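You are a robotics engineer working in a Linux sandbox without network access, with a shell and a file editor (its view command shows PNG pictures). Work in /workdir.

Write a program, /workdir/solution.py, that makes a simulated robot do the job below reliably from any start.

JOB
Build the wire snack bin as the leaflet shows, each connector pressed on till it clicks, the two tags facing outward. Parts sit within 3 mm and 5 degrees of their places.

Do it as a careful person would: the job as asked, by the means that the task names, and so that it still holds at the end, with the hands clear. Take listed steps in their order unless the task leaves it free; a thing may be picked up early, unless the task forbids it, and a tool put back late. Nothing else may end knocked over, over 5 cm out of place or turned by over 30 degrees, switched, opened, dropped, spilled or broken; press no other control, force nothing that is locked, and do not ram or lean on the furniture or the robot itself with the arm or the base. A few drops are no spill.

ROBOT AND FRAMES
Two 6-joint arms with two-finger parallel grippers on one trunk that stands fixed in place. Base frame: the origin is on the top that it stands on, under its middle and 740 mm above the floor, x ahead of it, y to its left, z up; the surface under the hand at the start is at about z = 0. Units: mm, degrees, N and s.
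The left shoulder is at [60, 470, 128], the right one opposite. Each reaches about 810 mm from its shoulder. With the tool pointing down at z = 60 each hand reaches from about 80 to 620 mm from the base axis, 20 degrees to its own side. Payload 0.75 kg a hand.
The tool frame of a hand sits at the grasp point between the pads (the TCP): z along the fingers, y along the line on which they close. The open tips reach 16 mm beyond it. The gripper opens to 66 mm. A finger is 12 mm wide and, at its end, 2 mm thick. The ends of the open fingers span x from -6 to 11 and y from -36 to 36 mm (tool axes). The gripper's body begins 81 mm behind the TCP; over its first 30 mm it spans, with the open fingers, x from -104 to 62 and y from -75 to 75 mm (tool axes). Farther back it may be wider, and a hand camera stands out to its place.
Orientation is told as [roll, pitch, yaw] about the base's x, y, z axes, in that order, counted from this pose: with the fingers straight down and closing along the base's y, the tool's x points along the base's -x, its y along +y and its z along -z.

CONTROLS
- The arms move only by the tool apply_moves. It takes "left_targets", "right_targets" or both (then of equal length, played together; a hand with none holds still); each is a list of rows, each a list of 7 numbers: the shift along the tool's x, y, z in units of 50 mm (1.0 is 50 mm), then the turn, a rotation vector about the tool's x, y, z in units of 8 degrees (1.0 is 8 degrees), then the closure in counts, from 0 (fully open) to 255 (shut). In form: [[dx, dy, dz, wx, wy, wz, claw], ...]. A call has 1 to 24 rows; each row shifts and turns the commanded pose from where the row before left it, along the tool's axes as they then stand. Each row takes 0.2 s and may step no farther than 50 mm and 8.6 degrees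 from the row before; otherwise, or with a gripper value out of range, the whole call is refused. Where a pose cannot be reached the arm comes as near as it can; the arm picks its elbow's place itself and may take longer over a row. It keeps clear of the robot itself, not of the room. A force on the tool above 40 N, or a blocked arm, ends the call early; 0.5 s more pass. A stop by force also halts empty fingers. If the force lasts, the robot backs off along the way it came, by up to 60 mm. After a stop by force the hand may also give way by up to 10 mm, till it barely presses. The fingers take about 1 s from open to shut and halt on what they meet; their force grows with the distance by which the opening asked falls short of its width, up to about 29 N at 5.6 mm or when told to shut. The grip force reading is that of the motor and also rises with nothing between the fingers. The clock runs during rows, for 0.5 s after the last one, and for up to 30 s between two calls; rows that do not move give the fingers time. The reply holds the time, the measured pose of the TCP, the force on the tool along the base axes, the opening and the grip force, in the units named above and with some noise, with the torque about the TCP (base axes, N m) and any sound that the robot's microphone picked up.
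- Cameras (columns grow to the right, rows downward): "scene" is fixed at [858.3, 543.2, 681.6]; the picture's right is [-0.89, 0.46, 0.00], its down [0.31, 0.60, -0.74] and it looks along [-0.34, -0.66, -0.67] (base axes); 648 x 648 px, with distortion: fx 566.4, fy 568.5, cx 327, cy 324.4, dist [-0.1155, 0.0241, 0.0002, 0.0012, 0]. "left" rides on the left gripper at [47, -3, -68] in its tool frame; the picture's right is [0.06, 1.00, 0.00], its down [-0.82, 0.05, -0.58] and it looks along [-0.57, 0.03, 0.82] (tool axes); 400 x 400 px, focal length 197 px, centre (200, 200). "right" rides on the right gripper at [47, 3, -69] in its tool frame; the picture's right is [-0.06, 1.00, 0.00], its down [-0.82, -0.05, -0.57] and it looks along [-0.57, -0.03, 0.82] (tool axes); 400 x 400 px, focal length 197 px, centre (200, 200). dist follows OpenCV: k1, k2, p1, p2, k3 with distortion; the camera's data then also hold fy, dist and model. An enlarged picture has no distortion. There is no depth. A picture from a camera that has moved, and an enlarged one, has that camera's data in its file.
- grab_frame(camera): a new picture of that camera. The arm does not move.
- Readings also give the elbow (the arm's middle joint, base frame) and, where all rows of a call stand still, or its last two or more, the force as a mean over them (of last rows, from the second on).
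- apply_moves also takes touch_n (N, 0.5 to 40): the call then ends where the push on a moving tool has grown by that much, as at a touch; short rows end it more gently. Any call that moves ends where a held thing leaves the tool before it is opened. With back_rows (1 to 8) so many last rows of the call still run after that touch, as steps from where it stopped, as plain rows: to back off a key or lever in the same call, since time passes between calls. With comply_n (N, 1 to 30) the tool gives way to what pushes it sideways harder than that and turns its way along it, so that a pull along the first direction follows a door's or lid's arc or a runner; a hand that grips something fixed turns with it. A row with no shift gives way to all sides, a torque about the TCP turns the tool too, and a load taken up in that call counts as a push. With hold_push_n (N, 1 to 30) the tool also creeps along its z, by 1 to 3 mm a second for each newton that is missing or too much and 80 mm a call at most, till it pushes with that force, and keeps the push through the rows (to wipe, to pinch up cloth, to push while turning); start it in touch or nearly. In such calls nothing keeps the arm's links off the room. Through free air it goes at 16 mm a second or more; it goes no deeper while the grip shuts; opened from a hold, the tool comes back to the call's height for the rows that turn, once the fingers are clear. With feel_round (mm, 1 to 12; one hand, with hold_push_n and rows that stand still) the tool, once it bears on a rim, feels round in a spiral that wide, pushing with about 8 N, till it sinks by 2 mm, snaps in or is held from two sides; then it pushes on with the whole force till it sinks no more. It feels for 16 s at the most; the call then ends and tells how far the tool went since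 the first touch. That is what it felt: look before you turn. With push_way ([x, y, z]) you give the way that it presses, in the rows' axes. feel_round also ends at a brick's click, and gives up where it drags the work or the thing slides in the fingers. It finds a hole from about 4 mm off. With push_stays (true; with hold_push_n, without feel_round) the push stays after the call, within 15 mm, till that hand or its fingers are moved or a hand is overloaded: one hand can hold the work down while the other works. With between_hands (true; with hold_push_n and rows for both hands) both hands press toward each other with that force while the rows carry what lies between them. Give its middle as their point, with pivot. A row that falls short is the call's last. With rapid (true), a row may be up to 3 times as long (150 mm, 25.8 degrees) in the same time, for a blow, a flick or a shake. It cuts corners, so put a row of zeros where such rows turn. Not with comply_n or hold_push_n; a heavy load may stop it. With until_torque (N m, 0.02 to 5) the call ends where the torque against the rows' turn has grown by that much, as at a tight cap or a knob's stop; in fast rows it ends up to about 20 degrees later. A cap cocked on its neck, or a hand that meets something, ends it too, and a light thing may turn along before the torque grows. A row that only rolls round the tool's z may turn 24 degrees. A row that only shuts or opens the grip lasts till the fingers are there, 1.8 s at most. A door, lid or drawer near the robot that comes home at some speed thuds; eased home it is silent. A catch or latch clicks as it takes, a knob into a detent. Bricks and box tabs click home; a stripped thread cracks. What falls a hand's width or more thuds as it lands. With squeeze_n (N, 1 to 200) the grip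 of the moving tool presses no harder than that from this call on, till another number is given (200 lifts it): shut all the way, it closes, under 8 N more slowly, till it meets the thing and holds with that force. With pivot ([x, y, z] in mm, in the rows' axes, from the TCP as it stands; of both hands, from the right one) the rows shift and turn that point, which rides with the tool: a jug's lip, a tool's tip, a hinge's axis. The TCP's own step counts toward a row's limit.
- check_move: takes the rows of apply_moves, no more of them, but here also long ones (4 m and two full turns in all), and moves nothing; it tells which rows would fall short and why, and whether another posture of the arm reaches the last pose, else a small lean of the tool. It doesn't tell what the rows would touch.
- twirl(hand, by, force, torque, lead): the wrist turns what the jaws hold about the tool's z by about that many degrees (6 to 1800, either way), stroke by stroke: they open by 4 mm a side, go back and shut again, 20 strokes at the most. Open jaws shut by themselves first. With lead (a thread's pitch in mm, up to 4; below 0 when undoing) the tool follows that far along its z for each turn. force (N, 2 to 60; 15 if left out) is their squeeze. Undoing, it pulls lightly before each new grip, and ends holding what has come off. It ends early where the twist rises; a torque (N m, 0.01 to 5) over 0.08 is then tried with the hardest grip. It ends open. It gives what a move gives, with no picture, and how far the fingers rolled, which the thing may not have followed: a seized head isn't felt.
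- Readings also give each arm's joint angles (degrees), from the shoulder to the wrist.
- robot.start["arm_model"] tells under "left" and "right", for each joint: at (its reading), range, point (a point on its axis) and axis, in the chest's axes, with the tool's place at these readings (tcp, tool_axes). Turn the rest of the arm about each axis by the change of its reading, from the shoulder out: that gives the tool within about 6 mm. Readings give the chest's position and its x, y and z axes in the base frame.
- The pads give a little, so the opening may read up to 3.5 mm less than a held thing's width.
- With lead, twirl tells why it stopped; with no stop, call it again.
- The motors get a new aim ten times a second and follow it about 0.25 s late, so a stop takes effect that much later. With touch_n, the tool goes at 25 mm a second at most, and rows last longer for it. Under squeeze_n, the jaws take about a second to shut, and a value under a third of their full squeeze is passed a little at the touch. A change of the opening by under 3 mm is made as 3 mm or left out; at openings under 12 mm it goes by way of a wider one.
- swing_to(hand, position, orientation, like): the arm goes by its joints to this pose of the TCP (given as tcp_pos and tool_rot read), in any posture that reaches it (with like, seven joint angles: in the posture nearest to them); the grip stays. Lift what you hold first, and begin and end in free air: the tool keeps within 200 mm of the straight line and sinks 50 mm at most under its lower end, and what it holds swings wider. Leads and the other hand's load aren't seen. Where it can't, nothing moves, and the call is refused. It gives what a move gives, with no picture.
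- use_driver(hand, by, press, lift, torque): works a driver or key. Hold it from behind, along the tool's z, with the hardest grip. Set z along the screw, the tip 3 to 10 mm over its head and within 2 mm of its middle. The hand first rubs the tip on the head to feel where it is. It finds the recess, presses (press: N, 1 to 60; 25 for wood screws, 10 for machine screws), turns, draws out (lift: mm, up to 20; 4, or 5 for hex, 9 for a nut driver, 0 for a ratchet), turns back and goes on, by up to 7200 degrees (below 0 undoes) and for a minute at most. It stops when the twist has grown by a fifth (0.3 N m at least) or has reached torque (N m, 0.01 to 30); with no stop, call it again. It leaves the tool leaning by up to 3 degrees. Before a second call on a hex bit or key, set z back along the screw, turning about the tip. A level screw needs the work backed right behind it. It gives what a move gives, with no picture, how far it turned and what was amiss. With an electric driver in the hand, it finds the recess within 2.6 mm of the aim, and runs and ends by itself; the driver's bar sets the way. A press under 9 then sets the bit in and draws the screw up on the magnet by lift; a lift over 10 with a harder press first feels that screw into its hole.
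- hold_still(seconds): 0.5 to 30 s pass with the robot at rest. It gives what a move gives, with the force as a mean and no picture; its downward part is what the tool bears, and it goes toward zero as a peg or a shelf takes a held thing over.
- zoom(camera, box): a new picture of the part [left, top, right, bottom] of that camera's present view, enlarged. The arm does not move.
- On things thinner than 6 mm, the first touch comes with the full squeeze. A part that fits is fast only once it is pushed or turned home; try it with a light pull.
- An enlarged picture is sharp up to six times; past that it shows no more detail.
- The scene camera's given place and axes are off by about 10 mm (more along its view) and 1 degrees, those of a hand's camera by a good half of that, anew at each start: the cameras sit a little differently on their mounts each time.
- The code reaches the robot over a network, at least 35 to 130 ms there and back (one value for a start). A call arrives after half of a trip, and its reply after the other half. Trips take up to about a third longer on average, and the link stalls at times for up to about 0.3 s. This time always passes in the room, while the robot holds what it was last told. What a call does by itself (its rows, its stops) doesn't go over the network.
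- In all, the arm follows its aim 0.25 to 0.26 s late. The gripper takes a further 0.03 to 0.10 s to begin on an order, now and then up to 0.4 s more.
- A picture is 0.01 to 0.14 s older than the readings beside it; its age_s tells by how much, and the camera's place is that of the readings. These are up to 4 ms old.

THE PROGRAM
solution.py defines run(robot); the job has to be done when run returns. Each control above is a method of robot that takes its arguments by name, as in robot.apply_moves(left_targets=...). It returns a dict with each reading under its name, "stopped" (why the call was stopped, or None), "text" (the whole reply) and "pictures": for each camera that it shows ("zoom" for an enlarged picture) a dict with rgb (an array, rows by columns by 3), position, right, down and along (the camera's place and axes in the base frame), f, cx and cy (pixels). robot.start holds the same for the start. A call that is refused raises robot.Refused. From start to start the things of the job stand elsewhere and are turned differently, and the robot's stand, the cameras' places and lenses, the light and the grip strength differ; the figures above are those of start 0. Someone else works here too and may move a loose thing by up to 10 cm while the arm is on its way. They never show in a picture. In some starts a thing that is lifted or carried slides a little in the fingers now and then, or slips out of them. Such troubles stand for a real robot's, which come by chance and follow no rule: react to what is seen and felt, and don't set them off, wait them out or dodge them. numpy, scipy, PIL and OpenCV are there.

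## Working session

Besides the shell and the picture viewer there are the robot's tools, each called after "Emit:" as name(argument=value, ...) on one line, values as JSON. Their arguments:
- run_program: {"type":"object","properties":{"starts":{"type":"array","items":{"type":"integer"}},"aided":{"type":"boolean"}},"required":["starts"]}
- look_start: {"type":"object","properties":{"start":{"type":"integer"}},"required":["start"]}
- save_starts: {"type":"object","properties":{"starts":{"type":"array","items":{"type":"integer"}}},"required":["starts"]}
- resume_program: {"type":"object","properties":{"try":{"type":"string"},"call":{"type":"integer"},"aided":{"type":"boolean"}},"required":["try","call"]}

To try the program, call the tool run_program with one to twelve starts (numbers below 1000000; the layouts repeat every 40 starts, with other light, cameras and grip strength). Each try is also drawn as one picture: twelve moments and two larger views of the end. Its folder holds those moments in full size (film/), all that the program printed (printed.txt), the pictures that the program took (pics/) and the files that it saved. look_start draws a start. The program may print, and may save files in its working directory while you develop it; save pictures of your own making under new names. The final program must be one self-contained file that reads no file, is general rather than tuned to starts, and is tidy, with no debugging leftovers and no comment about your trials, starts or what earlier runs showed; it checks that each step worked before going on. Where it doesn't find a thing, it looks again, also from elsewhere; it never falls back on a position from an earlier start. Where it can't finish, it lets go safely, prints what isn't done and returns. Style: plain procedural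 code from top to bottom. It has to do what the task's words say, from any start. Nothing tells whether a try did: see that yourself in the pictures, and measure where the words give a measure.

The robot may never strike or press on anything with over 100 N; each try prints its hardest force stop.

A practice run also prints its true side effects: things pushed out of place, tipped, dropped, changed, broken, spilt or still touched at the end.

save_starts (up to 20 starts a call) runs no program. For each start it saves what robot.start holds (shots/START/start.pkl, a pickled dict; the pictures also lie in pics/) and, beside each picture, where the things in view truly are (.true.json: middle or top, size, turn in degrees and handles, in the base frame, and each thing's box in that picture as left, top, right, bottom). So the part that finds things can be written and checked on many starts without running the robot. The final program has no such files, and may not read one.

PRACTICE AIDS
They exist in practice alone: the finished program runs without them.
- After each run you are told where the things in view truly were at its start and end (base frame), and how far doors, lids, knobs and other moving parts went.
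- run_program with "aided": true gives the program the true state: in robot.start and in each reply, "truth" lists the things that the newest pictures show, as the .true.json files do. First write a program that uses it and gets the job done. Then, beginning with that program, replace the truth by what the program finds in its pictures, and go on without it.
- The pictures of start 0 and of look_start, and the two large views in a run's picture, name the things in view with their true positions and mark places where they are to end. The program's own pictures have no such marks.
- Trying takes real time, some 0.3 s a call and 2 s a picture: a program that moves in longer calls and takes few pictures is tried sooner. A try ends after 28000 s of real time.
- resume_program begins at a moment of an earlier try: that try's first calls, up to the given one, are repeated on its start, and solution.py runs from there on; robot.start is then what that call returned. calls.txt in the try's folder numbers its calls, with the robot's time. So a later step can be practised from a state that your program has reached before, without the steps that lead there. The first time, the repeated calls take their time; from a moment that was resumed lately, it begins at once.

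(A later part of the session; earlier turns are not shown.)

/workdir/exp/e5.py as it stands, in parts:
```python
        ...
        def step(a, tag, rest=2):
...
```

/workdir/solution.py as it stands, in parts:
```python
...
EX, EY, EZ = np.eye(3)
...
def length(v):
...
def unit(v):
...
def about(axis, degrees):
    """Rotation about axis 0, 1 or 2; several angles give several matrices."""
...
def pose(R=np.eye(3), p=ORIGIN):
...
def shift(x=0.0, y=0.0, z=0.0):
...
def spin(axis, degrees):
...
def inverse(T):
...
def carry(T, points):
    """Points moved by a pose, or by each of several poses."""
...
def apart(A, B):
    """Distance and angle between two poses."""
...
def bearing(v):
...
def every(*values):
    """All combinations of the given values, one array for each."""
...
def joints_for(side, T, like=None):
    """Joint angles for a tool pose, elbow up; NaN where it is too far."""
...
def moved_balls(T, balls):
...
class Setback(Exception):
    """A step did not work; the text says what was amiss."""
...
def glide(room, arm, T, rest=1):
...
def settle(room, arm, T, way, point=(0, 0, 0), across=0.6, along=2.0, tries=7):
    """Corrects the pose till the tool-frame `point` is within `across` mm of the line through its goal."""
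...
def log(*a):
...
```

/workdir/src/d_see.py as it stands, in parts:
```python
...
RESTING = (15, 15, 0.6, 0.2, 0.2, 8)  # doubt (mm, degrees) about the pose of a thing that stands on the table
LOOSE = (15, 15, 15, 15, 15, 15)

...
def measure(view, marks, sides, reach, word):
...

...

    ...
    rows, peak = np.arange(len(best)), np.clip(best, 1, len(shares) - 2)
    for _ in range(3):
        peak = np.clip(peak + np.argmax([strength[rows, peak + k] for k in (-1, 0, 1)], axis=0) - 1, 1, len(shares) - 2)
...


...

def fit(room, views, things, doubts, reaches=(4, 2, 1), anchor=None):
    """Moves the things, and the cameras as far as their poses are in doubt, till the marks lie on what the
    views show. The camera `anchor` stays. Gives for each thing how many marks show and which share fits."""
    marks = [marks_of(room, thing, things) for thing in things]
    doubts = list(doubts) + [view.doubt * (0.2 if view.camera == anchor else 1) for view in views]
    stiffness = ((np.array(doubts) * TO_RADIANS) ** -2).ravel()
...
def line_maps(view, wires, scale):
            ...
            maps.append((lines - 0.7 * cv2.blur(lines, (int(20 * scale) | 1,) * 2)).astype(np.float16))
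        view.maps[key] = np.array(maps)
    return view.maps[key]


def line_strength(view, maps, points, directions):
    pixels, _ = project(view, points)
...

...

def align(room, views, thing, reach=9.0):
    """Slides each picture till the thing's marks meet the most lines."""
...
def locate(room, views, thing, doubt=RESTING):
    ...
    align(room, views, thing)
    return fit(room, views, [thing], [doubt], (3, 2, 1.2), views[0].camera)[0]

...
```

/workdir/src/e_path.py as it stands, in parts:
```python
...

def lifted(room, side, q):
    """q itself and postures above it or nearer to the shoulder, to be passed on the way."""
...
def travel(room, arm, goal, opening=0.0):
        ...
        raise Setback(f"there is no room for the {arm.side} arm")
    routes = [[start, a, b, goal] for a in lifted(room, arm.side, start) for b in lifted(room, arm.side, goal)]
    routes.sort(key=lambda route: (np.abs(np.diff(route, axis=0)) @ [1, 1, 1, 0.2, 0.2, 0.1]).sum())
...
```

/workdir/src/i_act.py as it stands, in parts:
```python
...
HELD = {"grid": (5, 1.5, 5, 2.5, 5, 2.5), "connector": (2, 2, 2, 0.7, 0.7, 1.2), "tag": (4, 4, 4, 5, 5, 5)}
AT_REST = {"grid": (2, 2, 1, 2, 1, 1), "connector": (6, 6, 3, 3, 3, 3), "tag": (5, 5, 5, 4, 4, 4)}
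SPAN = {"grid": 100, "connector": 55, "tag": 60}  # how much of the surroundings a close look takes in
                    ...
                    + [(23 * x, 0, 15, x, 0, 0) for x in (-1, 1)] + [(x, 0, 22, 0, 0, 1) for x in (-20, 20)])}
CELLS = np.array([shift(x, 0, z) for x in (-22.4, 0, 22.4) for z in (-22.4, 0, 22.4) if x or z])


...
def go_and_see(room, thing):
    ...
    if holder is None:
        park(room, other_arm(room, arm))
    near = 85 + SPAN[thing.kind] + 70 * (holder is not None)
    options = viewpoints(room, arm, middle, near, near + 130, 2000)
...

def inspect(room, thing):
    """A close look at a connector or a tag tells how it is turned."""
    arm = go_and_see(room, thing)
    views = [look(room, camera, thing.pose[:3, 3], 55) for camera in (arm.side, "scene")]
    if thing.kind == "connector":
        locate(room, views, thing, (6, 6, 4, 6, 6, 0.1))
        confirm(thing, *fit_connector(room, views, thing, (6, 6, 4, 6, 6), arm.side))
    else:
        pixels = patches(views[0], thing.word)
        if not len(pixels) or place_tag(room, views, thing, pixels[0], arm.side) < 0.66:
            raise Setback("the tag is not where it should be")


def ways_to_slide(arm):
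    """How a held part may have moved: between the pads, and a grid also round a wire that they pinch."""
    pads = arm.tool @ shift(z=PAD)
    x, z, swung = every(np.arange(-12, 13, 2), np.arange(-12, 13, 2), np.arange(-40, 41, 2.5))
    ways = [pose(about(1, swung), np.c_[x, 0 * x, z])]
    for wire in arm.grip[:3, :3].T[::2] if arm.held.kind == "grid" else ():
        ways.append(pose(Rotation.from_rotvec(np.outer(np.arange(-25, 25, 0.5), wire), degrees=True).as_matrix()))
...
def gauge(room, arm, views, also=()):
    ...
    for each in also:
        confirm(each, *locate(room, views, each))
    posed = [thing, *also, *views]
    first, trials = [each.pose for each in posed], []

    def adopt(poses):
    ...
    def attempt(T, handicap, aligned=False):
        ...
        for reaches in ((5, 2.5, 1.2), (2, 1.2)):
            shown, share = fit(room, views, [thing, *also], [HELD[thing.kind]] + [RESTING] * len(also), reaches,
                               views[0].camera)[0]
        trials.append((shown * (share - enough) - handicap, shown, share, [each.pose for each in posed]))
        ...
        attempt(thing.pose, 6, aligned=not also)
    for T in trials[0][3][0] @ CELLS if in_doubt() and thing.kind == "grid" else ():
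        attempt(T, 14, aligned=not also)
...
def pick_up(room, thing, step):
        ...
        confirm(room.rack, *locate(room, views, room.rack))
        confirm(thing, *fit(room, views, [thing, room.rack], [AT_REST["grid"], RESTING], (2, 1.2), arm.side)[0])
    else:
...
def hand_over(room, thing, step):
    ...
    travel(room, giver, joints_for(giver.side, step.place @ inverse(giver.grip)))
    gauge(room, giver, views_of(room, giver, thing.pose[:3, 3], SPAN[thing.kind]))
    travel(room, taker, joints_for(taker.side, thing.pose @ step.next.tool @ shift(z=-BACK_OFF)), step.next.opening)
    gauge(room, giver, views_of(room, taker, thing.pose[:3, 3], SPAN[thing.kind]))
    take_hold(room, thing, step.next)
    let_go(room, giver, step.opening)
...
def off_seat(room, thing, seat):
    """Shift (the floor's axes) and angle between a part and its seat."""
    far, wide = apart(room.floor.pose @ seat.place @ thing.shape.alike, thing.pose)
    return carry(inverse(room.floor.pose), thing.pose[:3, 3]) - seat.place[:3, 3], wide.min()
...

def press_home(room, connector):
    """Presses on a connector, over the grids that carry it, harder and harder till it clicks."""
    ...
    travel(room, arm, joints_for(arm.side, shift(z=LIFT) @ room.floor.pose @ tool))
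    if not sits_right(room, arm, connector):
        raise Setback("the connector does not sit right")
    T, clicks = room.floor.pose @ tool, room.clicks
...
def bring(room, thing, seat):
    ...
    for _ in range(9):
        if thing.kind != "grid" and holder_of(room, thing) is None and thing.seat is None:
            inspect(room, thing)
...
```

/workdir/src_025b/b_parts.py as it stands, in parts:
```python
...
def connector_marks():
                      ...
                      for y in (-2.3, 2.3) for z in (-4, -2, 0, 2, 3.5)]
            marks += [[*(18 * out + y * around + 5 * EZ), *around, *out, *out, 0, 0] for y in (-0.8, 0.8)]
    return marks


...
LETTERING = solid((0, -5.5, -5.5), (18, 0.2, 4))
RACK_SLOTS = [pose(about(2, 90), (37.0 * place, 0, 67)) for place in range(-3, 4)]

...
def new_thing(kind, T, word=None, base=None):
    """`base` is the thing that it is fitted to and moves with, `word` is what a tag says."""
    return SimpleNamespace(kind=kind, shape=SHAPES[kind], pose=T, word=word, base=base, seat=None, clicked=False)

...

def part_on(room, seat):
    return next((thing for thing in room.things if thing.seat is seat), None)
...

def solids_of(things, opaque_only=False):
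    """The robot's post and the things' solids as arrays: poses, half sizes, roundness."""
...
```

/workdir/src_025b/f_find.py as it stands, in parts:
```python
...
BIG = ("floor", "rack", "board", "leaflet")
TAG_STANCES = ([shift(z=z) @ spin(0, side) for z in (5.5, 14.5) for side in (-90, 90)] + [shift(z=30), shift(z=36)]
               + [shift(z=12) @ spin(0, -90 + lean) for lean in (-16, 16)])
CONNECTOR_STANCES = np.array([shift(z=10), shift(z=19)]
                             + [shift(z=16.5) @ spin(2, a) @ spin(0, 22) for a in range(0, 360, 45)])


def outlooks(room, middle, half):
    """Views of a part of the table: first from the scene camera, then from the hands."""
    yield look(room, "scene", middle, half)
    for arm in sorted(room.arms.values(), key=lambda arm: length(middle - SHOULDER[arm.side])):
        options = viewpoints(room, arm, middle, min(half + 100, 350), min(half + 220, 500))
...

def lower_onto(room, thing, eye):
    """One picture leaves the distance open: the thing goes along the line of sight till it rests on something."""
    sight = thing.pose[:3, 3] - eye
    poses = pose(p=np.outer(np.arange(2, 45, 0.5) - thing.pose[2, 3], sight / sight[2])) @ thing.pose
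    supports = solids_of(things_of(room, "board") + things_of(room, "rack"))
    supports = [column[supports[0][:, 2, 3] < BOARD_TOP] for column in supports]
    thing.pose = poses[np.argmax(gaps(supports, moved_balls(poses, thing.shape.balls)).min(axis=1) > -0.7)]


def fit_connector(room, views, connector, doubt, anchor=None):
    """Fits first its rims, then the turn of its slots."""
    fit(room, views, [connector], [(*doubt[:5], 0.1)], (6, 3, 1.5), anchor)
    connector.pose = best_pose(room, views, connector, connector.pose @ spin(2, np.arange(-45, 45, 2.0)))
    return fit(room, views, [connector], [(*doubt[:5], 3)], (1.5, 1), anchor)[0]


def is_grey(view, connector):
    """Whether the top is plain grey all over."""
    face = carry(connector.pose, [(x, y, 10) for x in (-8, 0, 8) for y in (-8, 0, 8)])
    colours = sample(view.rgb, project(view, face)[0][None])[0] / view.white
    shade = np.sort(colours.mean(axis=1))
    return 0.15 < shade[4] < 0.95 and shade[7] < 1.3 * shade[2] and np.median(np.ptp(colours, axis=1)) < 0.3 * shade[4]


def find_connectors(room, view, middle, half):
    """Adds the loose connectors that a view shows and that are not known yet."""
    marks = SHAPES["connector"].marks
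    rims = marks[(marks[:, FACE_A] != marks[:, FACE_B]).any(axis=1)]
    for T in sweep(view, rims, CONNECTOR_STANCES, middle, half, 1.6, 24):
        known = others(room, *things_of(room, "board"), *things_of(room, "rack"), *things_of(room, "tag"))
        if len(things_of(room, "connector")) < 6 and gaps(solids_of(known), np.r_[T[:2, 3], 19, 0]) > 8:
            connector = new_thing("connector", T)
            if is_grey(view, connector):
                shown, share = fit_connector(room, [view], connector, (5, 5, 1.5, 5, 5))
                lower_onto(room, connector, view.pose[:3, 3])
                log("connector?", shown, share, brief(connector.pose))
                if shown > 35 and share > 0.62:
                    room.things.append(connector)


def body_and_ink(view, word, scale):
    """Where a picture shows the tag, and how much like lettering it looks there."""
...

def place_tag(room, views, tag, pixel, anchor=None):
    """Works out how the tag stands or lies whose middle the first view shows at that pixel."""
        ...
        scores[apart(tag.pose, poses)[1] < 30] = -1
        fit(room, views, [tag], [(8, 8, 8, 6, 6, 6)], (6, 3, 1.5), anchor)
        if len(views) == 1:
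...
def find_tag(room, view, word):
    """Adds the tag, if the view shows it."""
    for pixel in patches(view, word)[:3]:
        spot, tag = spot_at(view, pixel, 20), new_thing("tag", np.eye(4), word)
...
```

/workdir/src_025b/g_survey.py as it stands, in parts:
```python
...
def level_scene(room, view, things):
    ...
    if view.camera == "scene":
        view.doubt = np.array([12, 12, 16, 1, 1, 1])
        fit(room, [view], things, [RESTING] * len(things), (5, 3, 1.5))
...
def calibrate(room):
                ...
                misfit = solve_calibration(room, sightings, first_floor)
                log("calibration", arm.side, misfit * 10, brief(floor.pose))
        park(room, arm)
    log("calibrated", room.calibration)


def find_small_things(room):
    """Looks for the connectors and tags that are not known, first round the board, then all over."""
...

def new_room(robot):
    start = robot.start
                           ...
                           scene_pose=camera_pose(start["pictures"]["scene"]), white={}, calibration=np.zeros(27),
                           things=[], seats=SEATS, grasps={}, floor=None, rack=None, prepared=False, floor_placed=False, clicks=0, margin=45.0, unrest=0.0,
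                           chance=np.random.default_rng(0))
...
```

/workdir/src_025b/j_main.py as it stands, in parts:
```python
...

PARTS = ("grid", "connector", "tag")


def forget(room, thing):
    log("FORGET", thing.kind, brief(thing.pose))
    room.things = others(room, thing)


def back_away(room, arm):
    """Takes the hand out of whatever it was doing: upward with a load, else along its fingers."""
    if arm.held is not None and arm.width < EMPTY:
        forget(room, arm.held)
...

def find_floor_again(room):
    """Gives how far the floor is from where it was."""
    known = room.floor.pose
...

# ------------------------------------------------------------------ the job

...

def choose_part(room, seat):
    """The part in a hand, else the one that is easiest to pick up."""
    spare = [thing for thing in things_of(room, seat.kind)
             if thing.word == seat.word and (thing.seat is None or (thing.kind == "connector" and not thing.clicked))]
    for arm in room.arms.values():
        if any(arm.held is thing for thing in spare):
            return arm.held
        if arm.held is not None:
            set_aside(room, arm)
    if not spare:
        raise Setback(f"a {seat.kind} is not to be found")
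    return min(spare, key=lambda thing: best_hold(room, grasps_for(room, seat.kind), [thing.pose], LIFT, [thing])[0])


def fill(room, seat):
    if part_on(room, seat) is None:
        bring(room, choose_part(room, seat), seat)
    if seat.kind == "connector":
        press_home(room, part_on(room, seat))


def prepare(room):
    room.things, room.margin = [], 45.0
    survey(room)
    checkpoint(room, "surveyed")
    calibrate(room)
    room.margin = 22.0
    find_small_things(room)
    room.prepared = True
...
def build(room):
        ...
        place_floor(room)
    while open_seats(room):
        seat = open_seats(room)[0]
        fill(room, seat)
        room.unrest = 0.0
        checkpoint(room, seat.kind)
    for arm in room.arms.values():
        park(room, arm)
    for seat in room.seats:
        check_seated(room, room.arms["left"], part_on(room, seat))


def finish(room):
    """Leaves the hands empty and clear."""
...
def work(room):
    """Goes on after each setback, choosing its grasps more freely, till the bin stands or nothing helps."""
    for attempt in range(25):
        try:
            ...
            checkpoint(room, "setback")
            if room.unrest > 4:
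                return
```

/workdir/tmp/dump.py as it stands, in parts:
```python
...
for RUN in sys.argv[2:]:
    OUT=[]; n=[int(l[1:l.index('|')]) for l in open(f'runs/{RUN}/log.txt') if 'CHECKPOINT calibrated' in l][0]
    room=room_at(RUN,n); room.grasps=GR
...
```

```bash
cd /workdir && python3 - <<'E'
exec(open('tmp/ed.py').read())
# anchor -> first view
sub('d_see.py','reaches=(4, 2, 1), anchor=None):','reaches=(4, 2, 1)):')
sub('d_see.py','views show. The camera `anchor` stays. Gives','views show. The first camera counts the most. Gives')
sub('d_see.py','''    doubts = list(doubts) + [view.doubt * (0.2 if view.camera == anchor else 1) for view in views]''','''    doubts = [*doubts, 0.2 * views[0].doubt] + [view.doubt for view in views[1:]]''')
sub('d_see.py','(3, 2, 1.2), views[0].camera)[0]','(3, 2, 1.2))[0]')
sub('g_survey.py','view.doubt = np.array([12, 12, 16, 1, 1, 1])','view.doubt = np.array([60, 60, 80, 5, 5, 5])')
sub('f_find.py','def place_tag(room, views, tag, pixel, anchor=None):','def place_tag(room, views, tag, pixel):')
sub('f_find.py','(6, 3, 1.5), anchor)\n        if len','(6, 3, 1.5))\n        if len')
sub('i_act.py','''reaches,
                               views[0].camera)[0]''','reaches)[0]')
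sub('i_act.py','(2, 1.2), arm.side)[0]','(2, 1.2))[0]')
# connector's underside
sub('b_parts.py','''for y in (-0.8, 0.8)]
''','''for y in (-0.8, 0.8)]
            marks += [[*(r * out + y * around - 10 * EZ), *out, *-EZ, *-EZ, 0, 0] for y in (-2.6, 2.6) for r in (6, 9, 12, 15)]
''')
between('f_find.py','TAG_STANCES =','def outlooks','''TAG_STANCES = ([shift(z=z) @ spin(0, side) for z in (5.5, 14.5) for side in (-90, 90)] + [shift(z=30), shift(z=36)]
               + [shift(z=12) @ spin(0, -90 + lean) for lean in (-16, 16)]
               + [shift(z=22) @ spin(1, side) for side in (-90, 90, 180)])
CONNECTOR_STANCES = np.array([shift(z=10), shift(z=19)]
                             + [shift(z=16.5) @ spin(2, a) @ spin(0, 22) for a in range(0, 360, 45)]
                             + [shift(z=19) @ spin(2, a) @ spin(0, 90) for a in range(0, 180, 15)])
CELLS = np.array([shift(22.4 * x, 0, 22.4 * z) for x in (0, -1, 1) for z in (0, -1, 1)])


''')
sub('i_act.py','CELLS = np.array([shift(x, 0, z) for x in (-22.4, 0, 22.4) for z in (-22.4, 0, 22.4) if x or z])\n','')
sub('i_act.py','trials[0][3][0] @ CELLS if','trials[0][3][0] @ CELLS[1:] if')
between('f_find.py','def lower_onto','def body_and_ink','''def lower_onto(room, thing, eye):
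    """One picture leaves the distance open: the thing goes along the line of sight till it rests on something."""
    sight = thing.pose[:3, 3] - eye
    poses = pose(p=np.outer(np.arange(2, 45, 0.5) - thing.pose[2, 3], sight / sight[2])) @ thing.pose
    supports = solids_of(things_of(room, "board") + things_of(room, "rack") + [room.floor])
    supports = [column[supports[0][:, 2, 3] < BOARD_TOP] for column in supports]
    thing.pose = poses[np.argmax(gaps(supports, moved_balls(poses, thing.shape.balls)).min(axis=1) > -0.7)]


def fit_connector(room, views, connector, doubt):
    """Fits first its rims, then which end has the slots and how they are turned."""
    fit(room, views, [connector], [(*doubt, 0.1)], (6, 3, 1.5))
    rims, tried = connector.pose, []
    for flip in spin(0, (0, 180)):
        connector.pose = best_pose(room, views, connector, rims @ flip @ spin(2, np.arange(-45, 45, 2.0)))
        shown, share = fit(room, views, [connector], [(*doubt, 3)], (1.5, 1))[0]
        tried.append((shown * (share - 0.6) + 1.5 * connector.pose[2, 2], shown, share, connector.pose))
    log("   flips", [t[:3] for t in tried])
    _, shown, share, connector.pose = max(tried, key=lambda each: each[0])
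    return shown, share


def is_grey(view, T):
    """Whether the view shows grey all round that place."""
    middle, scale = project(view, T[:3, 3])
    colours = sample(view.rgb, middle + scale * np.stack(np.meshgrid(*[np.linspace(-8, 8, 5)] * 2), axis=-1)) / view.white
    shade = np.median(colours.mean(axis=2))
    return 0.1 < shade < 0.95 and np.median(np.ptp(colours, axis=2)) < 0.3 * shade


def find_connectors(room, view, middle, half):
    """Adds the loose connectors that a view shows and that are not known yet."""
    marks = SHAPES["connector"].marks
    rims = marks[(marks[:, FACE_A] != marks[:, FACE_B]).any(axis=1)]
    for T in sweep(view, rims, CONNECTOR_STANCES, middle, (half, half), 1.6, 40):
        known = solids_of(others(room, *things_of(room, "board"), *things_of(room, "rack"), *things_of(room, "tag")))
        if missing(room, "connector") and gaps(known, np.r_[T[:2, 3], 19, 0]) > 8 and is_grey(view, T):
            connector = new_thing("connector", T)
            shown, share = fit_connector(room, [view], connector, (5, 5, 3, 5, 5))
            lower_onto(room, connector, view.pose[:3, 3])
            log("connector?", shown, share, brief(connector.pose))
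            if shown > 35 and share > 0.66:
                room.things.append(connector)


def stray_wires(room, view, scale):
    """The view's maps of dark lines, without the known wires, the leaflet, the robot and what is beyond the table."""
    pixels = np.stack(np.meshgrid(*[np.linspace(0, view.size - 1, 80)] * 2), axis=-1)
    rays = rays_through(view, pixels).reshape(-1, 3)
    free = np.isinf(free_sight(view.pose[:3, 3], rays, solids_of(things_of(room, "leaflet")), view.robot)).reshape(80, 80)
    free &= (np.abs(spot_at(view, pixels, 0) - WORK_MIDDLE)[..., :2] < WORK_HALF + 40).all(axis=-1)
    known = wire_picture(view, np.vstack([moved_wires(thing.pose, thing.shape.wires) for thing in room.things]))
    known = cv2.dilate(known, np.ones((int(5 * scale) | 1,) * 2, np.uint8)) > 0
    free = cv2.resize(free.astype(np.float32), (view.size, view.size)) > 0.99
    return line_maps(view, True, scale).astype(np.float32) * (free & ~known)


def place_grid(room, views, grid, pixel):
    """Works out how a fallen grid lies or leans whose middle the first view shows near that pixel."""
    view, marks = views[0], grid.shape.marks[1::3]
    R = Rotation.from_quat(room.chance.normal(size=(7000, 4))).as_matrix()
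    poses = pose(R, spot_at(view, pixel, 8 + 56 * (np.abs(R[:, 2, 0]) + np.abs(R[:, 2, 2]))))
    scale = project(view, spot_at(view, pixel, 40))[1]
    maps = np.pad(stray_wires(room, view, scale), ((0, 0), (150, 150), (150, 150)))
    ways, rows, columns = map_cells(view, carry(poses, marks[:, AT]), marks[:, ALONG] @ np.swapaxes(R, 1, 2))
    cells = np.ravel_multi_index((ways, rows + 150, columns + 150), maps.shape)
    slides = np.round(scale * np.stack(every(*[np.arange(-20, 21, 2.5)] * 2), axis=1)).astype(int)
    scores = np.array([maps.take(cells + right + down * maps.shape[2]).sum(axis=1) for right, down in slides])
    poses[:, :3, 3] = spot_at(view, pixel + slides[scores.argmax(axis=0)], poses[:, 2, 3])
    scores, tried = scores.max(axis=0), []
    for _ in range(6):
        grid.pose = poses[np.argmax(scores)]
        scores[np.min([apart(T, poses)[1] for T in grid.pose @ grid.shape.alike], axis=0) < 12] = -np.inf
        for each in views:
            each.pose = each.taken_at
        for _ in range(2):
            fit(room, [view], [grid], [(8, 8, 8, 6, 6, 6)], (4, 2))
            grid.pose = best_pose(room, [view], grid, grid.pose @ CELLS, stray_only=True)
        sight = np.outer(np.arange(-60, 61, 2) * (len(views) > 1), unit(grid.pose[:3, 3] - view.pose[:3, 3]))
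        grid.pose = best_pose(room, views, grid, pose(p=sight) @ grid.pose)
        shown, share = fit(room, views, [grid], [(8, 8, 8, 6, 6, 6)], (4, 2, 1.2))[0]
        sunk = max(-moved_balls(grid.pose, grid.shape.balls)[:, 2].min() - 10, 0)
        tried.append((shown * (share - 0.6) - sunk, shown, share, grid.pose))
    log("grid?", [(*t[:3], brief(t[3])) for t in sorted(tried, key=lambda t: -t[0])[:3]])
    _, shown, share, grid.pose = max(tried, key=lambda each: each[0])
    return shown > 60 and share > 0.75


def find_grid(room, view):
    """Adds a grid that has slipped back into the rack, or one that lies where the view shows unknown wires."""
    grid = new_thing("grid", np.eye(4))
    for slot in room.rack.pose @ RACK_SLOTS:
        grid.pose = slot
        if min(apart(slot, each.pose)[0] for each in things_of(room, "grid")) > 20:
            shown, share = fit(room, [view], [grid], [(2, 2, 1, 2, 1, 1)], (3, 1.5))[0]
            if shown > 25 and share > 0.8:
                grid.base = room.rack
                return room.things.append(grid)
    scale = project(view, spot_at(view, view.centre, 0))[1]
    wiry = cv2.GaussianBlur((stray_wires(room, view, scale).max(axis=0) > 0.15).astype(np.float32), (0, 0), 25 * scale)
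    for _ in range(2):
        _, most, _, pixel = cv2.minMaxLoc(wiry)
        cv2.circle(wiry, pixel, int(60 * scale), 0, -1)
        log("wiry", most, spot_at(view, np.array(pixel), 30))
        if most > 0.04:
            spot = spot_at(view, np.array(pixel), 30)
            close = look(room, view.camera, spot, 130)
            if place_grid(room, [close], grid, project(close, spot)[0]):
                return room.things.append(grid)


''')
between('d_see.py','def line_strength','def align','''def map_cells(view, points, directions):
    """Direction, row and column under which the maps list lines through the points."""
    pixels, _ = project(view, points)
    ways = np.round(bearing(project(view, points + directions)[0] - pixels) * TURNS / 180).astype(int) % TURNS
    columns, rows = np.moveaxis(np.clip(np.round(pixels), 0, view.size - 1).astype(int), -1, 0)
    return ways, rows, columns


def line_strength(view, maps, points, directions):
    return maps[map_cells(view, points, directions)].astype(np.float32)


def best_pose(room, views, thing, poses, stray_only=False):
    """The one among nearby poses at which the thing's marks meet the most lines."""
    solids, marks = solids_of(others(room, thing), opaque_only=True), thing.shape.marks
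    total = np.zeros(len(poses))
    for view in views:
        eye = view.pose[:3, 3]
        shown = facing(carry(inverse(poses), eye), marks) & in_sight(eye, carry(thing.pose, marks[:, AT]), solids, view.robot)
        maps = line_maps(view, thing.kind == "grid", project(view, thing.pose[:3, 3])[1])
        directions = marks[:, ALONG] @ np.swapaxes(poses[:, :3, :3], 1, 2)
        total += (line_strength(view, maps, carry(poses, marks[:, AT]), directions) * shown).sum(axis=1)
    return poses[np.argmax(total)]


''')
sub('d_see.py',', stray_only=False):','):'); sub('f_find.py',', stray_only=True)',')')
sub('d_see.py','''        view.maps[key] = np.array(maps)
''','''        view.maps[key] = np.pad(np.array(maps)[:, 1:-1, 1:-1], ((0, 0), (1, 1), (1, 1)))
''')
sub('b_parts.py','def part_on(','''def missing(room, kind):
    return len(things_of(room, kind)) < sum(seat.kind == kind for seat in SEATS)


def part_on(''')
sub('b_parts.py','''RACK_SLOTS = [pose(about(2, 90), (37.0 * place, 0, 67)) for place in range(-3, 4)]''','''RACK_SLOTS = np.array([pose(about(2, 90), (37.0 * place, 0, 67)) for place in range(-3, 4)])
PARTS = ("grid", "connector", "tag")''')
sub('j_main.py','PARTS = ("grid", "connector", "tag")\n\n\n','\n')
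sub('f_find.py','''    """Adds the tag, if the view shows it."""
    for pixel in patches(view, word)[:3]:''','''    """Adds the tag, if it is not known and the view shows it."""
    for pixel in patches(view, word)[:3] if all(thing.word != word for thing in room.things) else ():''')
between('g_survey.py','def find_small_things','def new_room','''def find_parts(room):
    """Looks for the parts that are not known: where one was lost, round the board, then all over."""
    middles = room.lost_at + [things_of(room, "board")[0].pose[:3, 3]] + [WORK_MIDDLE + y * EY for y in (0, -380, 380)]
    areas = [(outlooks(room, middle, 225), middle) for middle in middles]
    for _, (outlook, middle) in itertools.product(range(room.rounds), areas):
        view = next(outlook, None) if any(missing(room, kind) for kind in PARTS) else None
        if view is not None:
            if missing(room, "grid"):
                find_grid(room, view)
            if missing(room, "connector"):
                find_connectors(room, view, middle, 225)
            for word in WORDS:
                find_tag(room, view, word)
    room.lost_at = []


''')
sub('g_survey.py','range(room.rounds)','range(3)')
sub('g_survey.py','things=[], seats=SEATS,','things=[], lost_at=[], seats=SEATS,')
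sub('j_main.py','find_small_things','find_parts',0)
sub('g_survey.py','''                log("calibration", arm.side, misfit * 10, brief(floor.pose))
''','''                log("calibration", arm.side, misfit * 10, brief(floor.pose))
                if misfit.max() > 1.3:
                    solve_calibration(room, sightings[:-1], first_floor)
                    raise Setback("the floor has moved")
''')
between('i_act.py','def inspect(','def ways_to_slide','''def inspect(room, thing):
    """A close look tells how a loose part lies."""
    arm = go_and_see(room, thing)
    views = [look(room, camera, thing.pose[:3, 3], SPAN[thing.kind] * (1.3 if thing.kind == "grid" else 1))
             for camera in (arm.side, "scene")]
    if thing.kind == "connector":
        locate(room, views, thing, (6, 6, 6, 6, 6, 0.1))
        found = fits(thing, *fit_connector(room, views, thing, (6, 6, 6, 6, 6)))
    elif thing.kind == "grid":
        found = place_grid(room, views, thing, project(views[0], thing.pose[:3, 3])[0])
    else:
        found = any(place_tag(room, views, thing, pixel) > 0.66 for pixel in patches(views[0], thing.word)[:1])
    log("  inspected", thing.kind, found, brief(thing.pose), true_of(thing))
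    if not found:
        forget(room, thing)
        raise Setback(f"the {thing.kind} is not where it should be")


''')
sub('i_act.py','''        confirm(each, *locate(room, views, each))
    posed''','''        confirm(each, *locate(room, views, each))
    for view in views:
        view.doubt = view.doubt * (1 if also or view.camera == views[0].camera else 3)
    posed''')
sub('i_act.py','''    gauge(room, giver, views_of(room, giver, thing.pose[:3, 3], SPAN[thing.kind]))
    travel(room, taker, joints_for(taker.side, thing.pose @ step.next.tool @ shift(z=-BACK_OFF)), step.next.opening)
    gauge(room, giver, views_of(room, taker, thing.pose[:3, 3], SPAN[thing.kind]))
''','''    views = views_of(room, go_and_see(room, thing), thing.pose[:3, 3], SPAN[thing.kind])
    gauge(room, giver, views)
    travel(room, taker, joints_for(taker.side, thing.pose @ step.next.tool @ shift(z=-BACK_OFF)), step.next.opening)
    gauge(room, giver, views_of(room, taker, thing.pose[:3, 3], SPAN[thing.kind]) + views[:1])
''')
between('i_act.py','    park(room, other_arm(room, arm))\n    travel(room, arm, roomy_approach','def press_home','''    def lower(twists):
        """Where a connector's slots miss the wires, it is twisted to and fro."""
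        grip = arm.grip
        for twist in twists:
            arm.grip = grip @ spin(2, twist)
            left = ease_to(room, arm, tool_at(drop - 1, inside), -EZ, lowest, step=2.5, limit=6)
            relax(room, arm)
            log("  twist", twist, left)
            if left < 3:
                return
        arm.grip = grip

    park(room, other_arm(room, arm))
    travel(room, arm, roomy_approach(room, arm, tool_at(HOVER, -outside)))
    watcher = go_and_see(room, thing)
    lowest = check()
    for _ in range(3):
        glide(room, arm, tool_at(HOVER + 2, -outside))
        settle(room, arm, tool_at(HOVER, -outside), -EZ, lowest, across=1.0)
        lowest = check()
        settle(room, arm, tool_at(HOVER - 2, inside), -EZ, lowest)
        lower((0, 3, -3, -6, 6) if thing.kind == "connector" else (0,))
        lowest = check()
        off, angle = off_seat(room, thing, step.seat)
        log("  lowered", off, angle)
        if length(off[:2]) < 2.5 and off[2] < drop + 3 and angle < (2.5 if thing.kind == "grid" else 8):
            let_go(room, arm, step.opening)
            thing.pose, thing.base, thing.seat = floor.pose @ place, floor, step.seat
            check_seated(room, [thing], arm, SPAN[thing.kind] + 15)
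            return park(room, watcher)
        ease_to(room, arm, shift(z=HOVER - off[2]) @ arm.tool, EZ, step=8, near=2)
    raise Setback(f"the {thing.kind} does not go onto its seat")


def misplaced(room, parts, arm, half):
    """Those of the parts that pictures from where the arms stand do not show on their seats."""
    views = views_of(room, arm, np.mean([part.pose[:3, 3] for part in parts], axis=0), half)
    confirm(room.floor, *locate(room, views, room.floor))
    wrong = []
    for part in parts:
        part.pose = room.floor.pose @ part.seat.place
        shown, share = fit(room, views, [part, room.floor], [(2, 2, 3, 2, 2, 2), RESTING], (4, 2, 1.2))[0]
        off, angle = off_seat(room, part, part.seat)
        high = 8.0 if part.kind == "connector" else 0.0
        log("  seated", part.kind, shown, share, off, angle, true_of(part))
        if not fits(part, shown, share) or length(off - np.clip(off[2], 0, high) * EZ) > 2.8 or angle > 4.5 + high:
            wrong.append(part)
    return wrong


def check_seated(room, parts, arm, half):
    """A part that does not seem to sit right gets two more looks from close by, and then counts as loose."""
    for part in misplaced(room, parts, arm, half) if parts else ():
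        if all(misplaced(room, [part], go_and_see(room, part), SPAN[part.kind] + 15) for _ in range(2)):
            part.base = part.seat = None
            raise Setback(f"a {part.kind} does not sit right")


''')
sub('i_act.py','''    if not sits_right(room, arm, connector):
''','''    if misplaced(room, [connector], arm, SPAN["connector"] + 15):
''')
sub('i_act.py','''        if thing.kind != "grid" and holder_of(room, thing) is None and thing.seat is None:''','''        if holder_of(room, thing) is None and thing.base is None:''')
sub('i_act.py','''AT_REST = {"grid": (2, 2, 1, 2, 1, 1),''','''AT_REST = {"grid": (5, 5, 5, 3, 3, 3),''')
sub('i_act.py','[AT_REST["grid"], RESTING]','[IN_RACK, RESTING]')
sub('f_find.py','[(2, 2, 1, 2, 1, 1)]','[IN_RACK]')
sub('d_see.py','LOOSE = (15, 15, 15, 15, 15, 15)','IN_RACK, LOOSE = (2, 2, 1, 2, 1, 1), (8, 8, 8, 6, 6, 6)')
sub('f_find.py','[(8, 8, 8, 6, 6, 6)]','[LOOSE]',0)
between('j_main.py','def forget(','def back_away','')
sub('b_parts.py','def solids_of(','''def forget(room, thing):
    """Notes that a part has to be looked for."""
    log("FORGET", thing.kind, brief(thing.pose))
    room.things = others(room, thing)
    room.lost_at.append(thing.pose[:3, 3] * [1, 1, 0])


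def solids_of(''')
between('j_main.py','def find_floor_again','# ------------------------------------------------------------------ the job','''def find_again(room, thing, enough):
    """Looks for a big thing round its last place; gives how far it has moved."""
    known = thing.pose
    try:
        find_big(room, thing, bearing(known[:3, 0]) + np.arange(-60, 61, 2), known[:3, 3], (130, 130), enough)
    except Setback:
        move_thing(room, thing, known)
        raise
    return sum(apart(known, thing.pose))


def shows(room, views, thing):
    """Whether the views show a loose part where it was."""
    if thing.kind == "tag":
        return tag_scores(room, views, thing, thing.pose[None])[0] > 0.5
    known = thing.pose
    if thing.base is room.rack:
        locate(room, views, room.rack)
        shown, share = fit(room, views, [thing], [IN_RACK], (3, 2, 1.2))[0]
    else:
        shown, share = locate(room, views, thing, AT_REST[thing.kind])
    log("  there?", thing.kind, shown, share, brief(thing.pose))
    if not fits(thing, shown, share):
        thing.pose = known
    return fits(thing, shown, share)


def is_there(room, thing):
    """What the scene camera does not show gets a second look from close by."""
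    middle, half = thing.pose[:3, 3], SPAN[thing.kind]
    return (shows(room, [look(room, "scene", middle, half)], thing)
            or shows(room, views_of(room, go_and_see(room, thing), middle, half), thing))


def park_both(room):
    for arm in sorted(room.arms.values(), key=lambda arm: arm.held is not None):
        park(room, arm)


def look_over(room):
    """Checks the parts on the bin that no connector locks yet."""
    locks = [part.pose[:3, 3] for part in room.things if part.clicked]
    parts = [part for part in room.things if part.seat
             and (part.kind == "tag" or all(length(lock - part.pose[:3, 3]) > 90 for lock in locks))]
    park_both(room)
    check_seated(room, parts, room.arms["left"], 170)


def take_stock(room):
    """Clears the view, and finds out where everything is now."""
    for arm in sorted(room.arms.values(), key=lambda arm: arm.held is not None):
        back_away(room, arm)
    park_both(room)
    if find_again(room, room.floor, 0.65) > 12:
        room.floor_placed = False
    if any(thing.base is room.rack for thing in room.things):
        find_again(room, room.rack, 0.62)
    for arm in room.arms.values():
        if arm.held is not None and room.unrest > 2:
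            set_aside(room, arm)
    look_over(room)
    for thing in list(room.things):
        if thing.kind in PARTS and thing.seat is None and holder_of(room, thing) is None and not is_there(room, thing):
            forget(room, thing)
    find_parts(room)


''')
sub('j_main.py','        find_floor_again(room)\n','        find_again(room, room.floor, 0.65)\n')
between('j_main.py','def choose_part','def prepare','''def choose_part(room, seat):
    """The part in a hand, else the one that is easiest to pick up; a fallen grid goes before those in the rack."""
    spare = [thing for thing in things_of(room, seat.kind) if thing.word == seat.word and not thing.clicked
             and (thing.seat is None or thing.kind == "connector")]
    for arm in room.arms.values():
        if any(arm.held is thing for thing in spare):
            return arm.held
        if arm.held is not None:
            set_aside(room, arm)
    if not spare:
        raise Setback(f"a {seat.kind} is not to be found")
    return min(spare, key=lambda thing: 10 * (thing.base is room.rack)
               + best_hold(room, grasps_for(room, seat.kind), [thing.pose], LIFT, [thing])[0])


def fill(room, seat):
    """A connector that will not click after several presses is taken off and set on anew."""
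    part = part_on(room, seat)
    if part is None or part.presses >= 3:
        part = part or choose_part(room, seat)
        part.presses = 0
        bring(room, part, seat)
    if seat.kind == "connector":
        part.presses += 1
        press_home(room, part)


''')
sub('b_parts.py','seat=None, clicked=False)','seat=None, clicked=False, presses=0)')
between('j_main.py','''    while open_seats(room):''','def finish','''    while open_seats(room):
        seat = open_seats(room)[0]
        fill(room, seat)
        room.unrest = 0.0
        if all(later.stage > seat.stage for later in open_seats(room)):
            look_over(room)
        checkpoint(room, seat.kind)


''')
sub('j_main.py','range(25)','range(40)'); sub('j_main.py','room.unrest > 4','room.unrest > 5.5')
E
cat > tmp/undef.py <<'E'
# names that are used but never defined, and defined but never used
import ast,sys,builtins
src=open(sys.argv[1]).read(); t=ast.parse(src); top=set()
for n in t.body:
    if isinstance(n,(ast.FunctionDef,ast.ClassDef)): top.add(n.name)
    else:
        for m in ast.walk(n):
            if isinstance(m,ast.Name) and isinstance(m.ctx,ast.Store): top.add(m.id)
            if isinstance(m,ast.alias): top.add(m.asname or m.name)
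used={m.id for m in ast.walk(t) if isinstance(m,ast.Name) and isinstance(m.ctx,ast.Load)}
print('unused',sorted(top-used))
for n in t.body:
    if isinstance(n,ast.FunctionDef):
        loc={m.id for m in ast.walk(n) if isinstance(m,ast.Name) and isinstance(m.ctx,ast.Store)}|{m.arg for m in ast.walk(n) if isinstance(m,ast.arg)}|{m.name for m in ast.walk(n) if isinstance(m,(ast.FunctionDef,ast.ExceptHandler))}|{m.asname or m.name for m in ast.walk(n) if isinstance(m,ast.alias)}
        ld={m.id for m in ast.walk(n) if isinstance(m,ast.Name) and isinstance(m.ctx,ast.Load)}
        u=ld-loc-top-set(dir(builtins))
        if u: print('undefined',n.name,u)
        v={x for x in loc-ld-{n.name,'_'} if x}
        if v: print('unused local',n.name,v)
E
./build.sh e13 && python3 tmp/undef.py solution.py; ls shots | tr '\n' ' '; ls tmp/*.py | tr '\n' ' '
```

```text
unused ['_os', 'run']
unused local lifted {'room'}
unused local off_seat {'far'}
0 1 10 11 12 13 14 15 16 17 18 19 2 3 4 5 6 7 8 9 tmp/d0.py tmp/d1.py tmp/d2.py tmp/d3.py tmp/d4.py tmp/d5.py tmp/d6.py tmp/dump.py tmp/ed.py tmp/g0.py tmp/g1.py tmp/g2.py tmp/k0.py tmp/k1.py tmp/k2.py tmp/k3.py tmp/k4.py tmp/k5.py tmp/l2.py tmp/l3.py tmp/layouts.py tmp/leaf.py tmp/lib.py tmp/m0.py tmp/m1.py tmp/m2.py tmp/mont.py tmp/ortho.py tmp/p0.py tmp/p1.py tmp/p2.py tmp/p3.py tmp/plot.py tmp/s0.py tmp/s1.py tmp/s2.py tmp/sheet.py tmp/t1.py tmp/t2.py tmp/t3.py tmp/t4.py tmp/t5.py tmp/undef.py tmp/v0.py tmp/v1.py 
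```

```bash
cd /workdir && sed -i 's/def lifted(room, side, q)/def lifted(side, q)/; s/lifted(room, arm.side/lifted(arm.side/g' src/e_path.py && sed -i 's/    far, wide = apart(room.floor.pose @ seat.place/    _, wide = apart(room.floor.pose @ seat.place/' src/i_act.py && cat > tmp/t6.py <<'E'
exec(open('tmp/lib.py').read()); QUIET[0]=len(sys.argv)>2
for RUN in sorted(glob.glob('runs/'+sys.argv[1]+'*')):
    RUN=RUN[5:]; n=[int(l[1:l.index('|')]) for l in open(f'runs/{RUN}/log.txt') if 'CHECKPOINT calibrated' in l]
    if not n or n[0]<20: continue
    n=n[0]; room=room_at(RUN,n); R=room.robot
    ks=[k for k in range(n,0,-1) if R.L[k][0]!='zoom']; k=ks[0]+1
    old=things_of(room,'connector'); room.things=[t for t in room.things if t.kind not in('connector','tag')]
    R.at=k-1; view=new_view(room,'scene',R.zoom()['pictures']['zoom']); t0=time.time()
    _m=missing
    def missing(room,kind): return True
    find_connectors(room,view,things_of(room,'board')[0].pose[:3,3],210); missing=_m
    new=things_of(room,'connector')
    print(RUN,len(new),'%.1fs'%(time.time()-t0),[(round(min(length(c.pose[:3,3]-o.pose[:3,3]) for o in old)),round(c.pose[2,2],1)) for c in new])
E
python3 tmp/t6.py 025 | cut -c1-200 | grep -v "^connector" | sed 's/np.float64//g' | head -90
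```

```text
   flips [[-19.42, 64, 0.3], [-18.98, 55, 0.25]]
   flips [[-18.22, 62, 0.31], [-18.98, 55, 0.25]]
   flips [[-18.22, 62, 0.31], [-18.99, 55, 0.25]]
   flips [[-19.42, 64, 0.3], [-18.99, 55, 0.25]]
   flips [[-18.82, 63, 0.3], [-18.98, 55, 0.25]]
   flips [[-19.42, 64, 0.3], [-18.98, 55, 0.25]]
   flips [[-18.82, 63, 0.3], [-18.98, 55, 0.25]]
   flips [[-18.23, 62, 0.31], [-18.98, 55, 0.25]]
   flips [[-18.21, 62, 0.31], [-18.99, 55, 0.25]]
   flips [[-18.22, 62, 0.31], [-18.99, 55, 0.25]]
   flips [[-19.4, 64, 0.3], [-19.01, 55, 0.25]]
   flips [[-18.42, 59, 0.29], [-19.58, 51, 0.22]]
   flips [[22.1, 64, 0.92], [-8.3, 68, 0.5]]
   flips [[-19.63, 61, 0.28], [-19.18, 52, 0.23]]
   flips [[22.7, 68, 0.91], [-8.9, 74, 0.5]]
   flips [[-1.73, 33, 0.55], [-7.41, 24, 0.29]]
   flips [[18.1, 69, 0.84], [-12.5, 80, 0.46]]
   flips [[24.5, 70, 0.93], [-5.1, 81, 0.56]]
   flips [[15.42, 55, 0.85], [-16.8, 69, 0.38]]
   flips [[-7.33, 22, 0.27], [-11.06, 25, 0.16]]
   flips [[-2.23, 39, 0.54], [-2.95, 43, 0.53]]
   flips [[30.41, 95, 0.91], [-2.81, 114, 0.59]]
   flips [[-20.27, 52, 0.21], [-19.33, 44, 0.16]]
   flips [[-17.24, 47, 0.23], [-18.77, 43, 0.16]]
025_start11 6 5.6s [(0, (1.0)), (0, (1.0)), (2, (1.0)), (1, (1.0)), (1, (0.9)), (1, (0.9))]
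   flips [[6.49, 44, 0.75], [6.73, 44, 0.75]]
   flips [[-2.56, 11, 0.36], [-4.45, 9, 0.11]]
   flips [[-11.24, 29, 0.21], [-4.99, 15, 0.27]]
   flips [[9.42, 54, 0.78], [9.79, 54, 0.78]]
   flips [[18.3, 52, 0.92], [-12.9, 64, 0.42]]
   flips [[-18.81, 63, 0.3], [-19.0, 55, 0.25]]
   flips [[-19.42, 64, 0.3], [-18.96, 55, 0.25]]
   flips [[-19.42, 64, 0.3], [-18.96, 55, 0.25]]
   flips [[-18.22, 62, 0.31], [-18.96, 55, 0.25]]
   flips [[-18.23, 62, 0.31], [-18.98, 55, 0.25]]
   flips [[-19.42, 64, 0.3], [-18.98, 55, 0.25]]
   flips [[-18.23, 62, 0.31], [-18.97, 55, 0.25]]
   flips [[-18.23, 62, 0.31], [-18.96, 55, 0.25]]
   flips [[-18.22, 62, 0.31], [-18.98, 55, 0.25]]
   flips [[-18.83, 63, 0.3], [-18.98, 55, 0.25]]
   flips [[-19.43, 64, 0.3], [-18.98, 55, 0.25]]
   flips [[-18.21, 62, 0.31], [-18.99, 55, 0.25]]
   flips [[-19.43, 64, 0.3], [-18.97, 55, 0.25]]
   flips [[19.7, 48, 0.98], [-11.3, 63, 0.44]]
   flips [[19.7, 48, 0.98], [-12.1, 71, 0.45]]
   flips [[19.7, 48, 0.98], [-14.9, 74, 0.42]]
   flips [[-6.5, 37, 0.43], [-1.31, 36, 0.56]]
   flips [[-21.03, 60, 0.25], [-20.98, 50, 0.18]]
   flips [[-11.32, 29, 0.21], [-15.27, 32, 0.12]]
   flips [[-14.26, 29, 0.1], [-14.59, 26, 0.04]]
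   flips [[19.01, 79, 0.82], [-7.4, 105, 0.54]]
   flips [[-14.01, 30, 0.13], [-4.71, 38, 0.47]]
   flips [[-9.35, 34, 0.32], [-3.72, 33, 0.48]]
   flips [[6.09, 43, 0.74], [5.55, 41, 0.73]]
   flips [[19.9, 56, 0.93], [-6.9, 74, 0.53]]
   flips [[-16.68, 51, 0.27], [-19.33, 44, 0.16]]
   flips [[4.06, 36, 0.72], [3.36, 40, 0.68]]
025_start15 10 5.9s [(182, (0.1)), (166, (0.1)), (1, (1.0)), (0, (1.0)), (0, (1.0)), (0, (1.0)), (3, (0.9)), (195, (-0.1
   flips [[7.04, 53, 0.74], [-1.59, 38, 0.55]]
   flips [[19.7, 48, 0.98], [-8.9, 74, 0.5]]
   flips [[20.7, 48, 1.0], [-14.9, 74, 0.42]]
   flips [[17.9, 56, 0.89], [-12.3, 78, 0.46]]
   flips [[20.7, 48, 1.0], [-13.27, 68, 0.43]]
   flips [[20.7, 68, 0.88], [-8.5, 80, 0.51]]
   flips [[14.54, 58, 0.83], [-21.1, 88, 0.38]]
   flips [[-33.43, 78, 0.17], [-25.22, 63, 0.21]]
025_start18 7 5.5s [(142, (-0.1)), (0, (1.0)), (2, (1.0)), (1, (1.0)), (2, (1.0)), (2, (1.0)), (0, (0.9))]
   flips [[20.7, 58, 0.93], [-13.3, 68, 0.43]]
   flips [[20.1, 54, 0.94], [-12.1, 66, 0.44]]
   flips [[18.3, 62, 0.87], [-16.7, 72, 0.39]]
   flips [[18.7, 68, 0.85], [-12.5, 85, 0.47]]
   flips [[25.1, 79, 0.9], [-7.3, 98, 0.54]]
   flips [[18.15, 82, 0.8], [-7.76, 104, 0.54]]
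   flips [[-26.29, 82, 0.28], [-25.93, 70, 0.23]]
   flips [[-28.09, 85, 0.27], [-27.93, 70, 0.2]]
   flips [[-27.48, 84, 0.27], [-22.54, 66, 0.26]]
   flips [[-26.68, 86, 0.29], [-26.93, 70, 0.21]]
   flips [[-26.08, 85, 0.29], [-24.94, 70, 0.24]]
   flips [[-25.52, 84, 0.3], [-26.9, 70, 0.21]]
025_start19 6 6.0s [(2, (1.0)), (1, (1.0)), (1, (1.0)), (1, (1.0)), (0, (1.0)), (0, (0.9))]
   flips [[-0.61, 21, 0.57], [0.81, 17, 0.65]]
   flips [[-18.3, 62, 0.31], [-18.9, 55, 0.25]]
   flips [[-18.3, 62, 0.31], [-18.89, 55, 0.25]]
   flips [[-18.9, 63, 0.3], [-18.91, 55, 0.25]]
   flips [[-4.68, 24, 0.42], [-6.67, 35, 0.4]]
   flips [[-19.51, 64, 0.3], [-18.89, 55, 0.25]]
   flips [[-18.89, 63, 0.3], [-18.92, 55, 0.25]]
   flips [[-19.99, 85, 0.36], [-22.41, 69, 0.28]]
   flips [[-31.73, 83, 0.22], [-26.47, 69, 0.22]]
   flips [[-13.99, 75, 0.41], [-19.42, 69, 0.32]]
```

```bash
cd /workdir && cat >> tmp/t6.py <<'E'
    ims=globals().get('ims',[]); ims.append(draw(room,view,new,2))
show(ims[:6],3,600)
E
python3 tmp/t6.py 025 q | cut -c1-250 | sed 's/np.float64//g'
```

```text
025_start11 6 6.6s [(0, (1.0)), (0, (1.0)), (2, (1.0)), (1, (1.0)), (1, (0.9)), (1, (0.9))]
025_start15 10 6.5s [(182, (0.1)), (166, (0.1)), (1, (1.0)), (0, (1.0)), (0, (1.0)), (0, (1.0)), (3, (0.9)), (195, (-0.1)), (0, (1.0)), (202, (-0.2))]
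025_start18 7 5.7s [(142, (-0.1)), (0, (1.0)), (2, (1.0)), (1, (1.0)), (2, (1.0)), (2, (1.0)), (0, (0.9))]
025_start19 6 6.0s [(2, (1.0)), (1, (1.0)), (1, (1.0)), (1, (1.0)), (0, (1.0)), (0, (0.9))]
025_start4 4 6.9s [(1, (1.0)), (0, (1.0)), (2, (1.0)), (2, (1.0))]
025_start7 8 5.9s [(111, (-0.1)), (129, (-0.1)), (1, (1.0)), (0, (1.0)), (1, (1.0)), (2, (1.0)), (0, (1.0)), (1, (0.9))]
```

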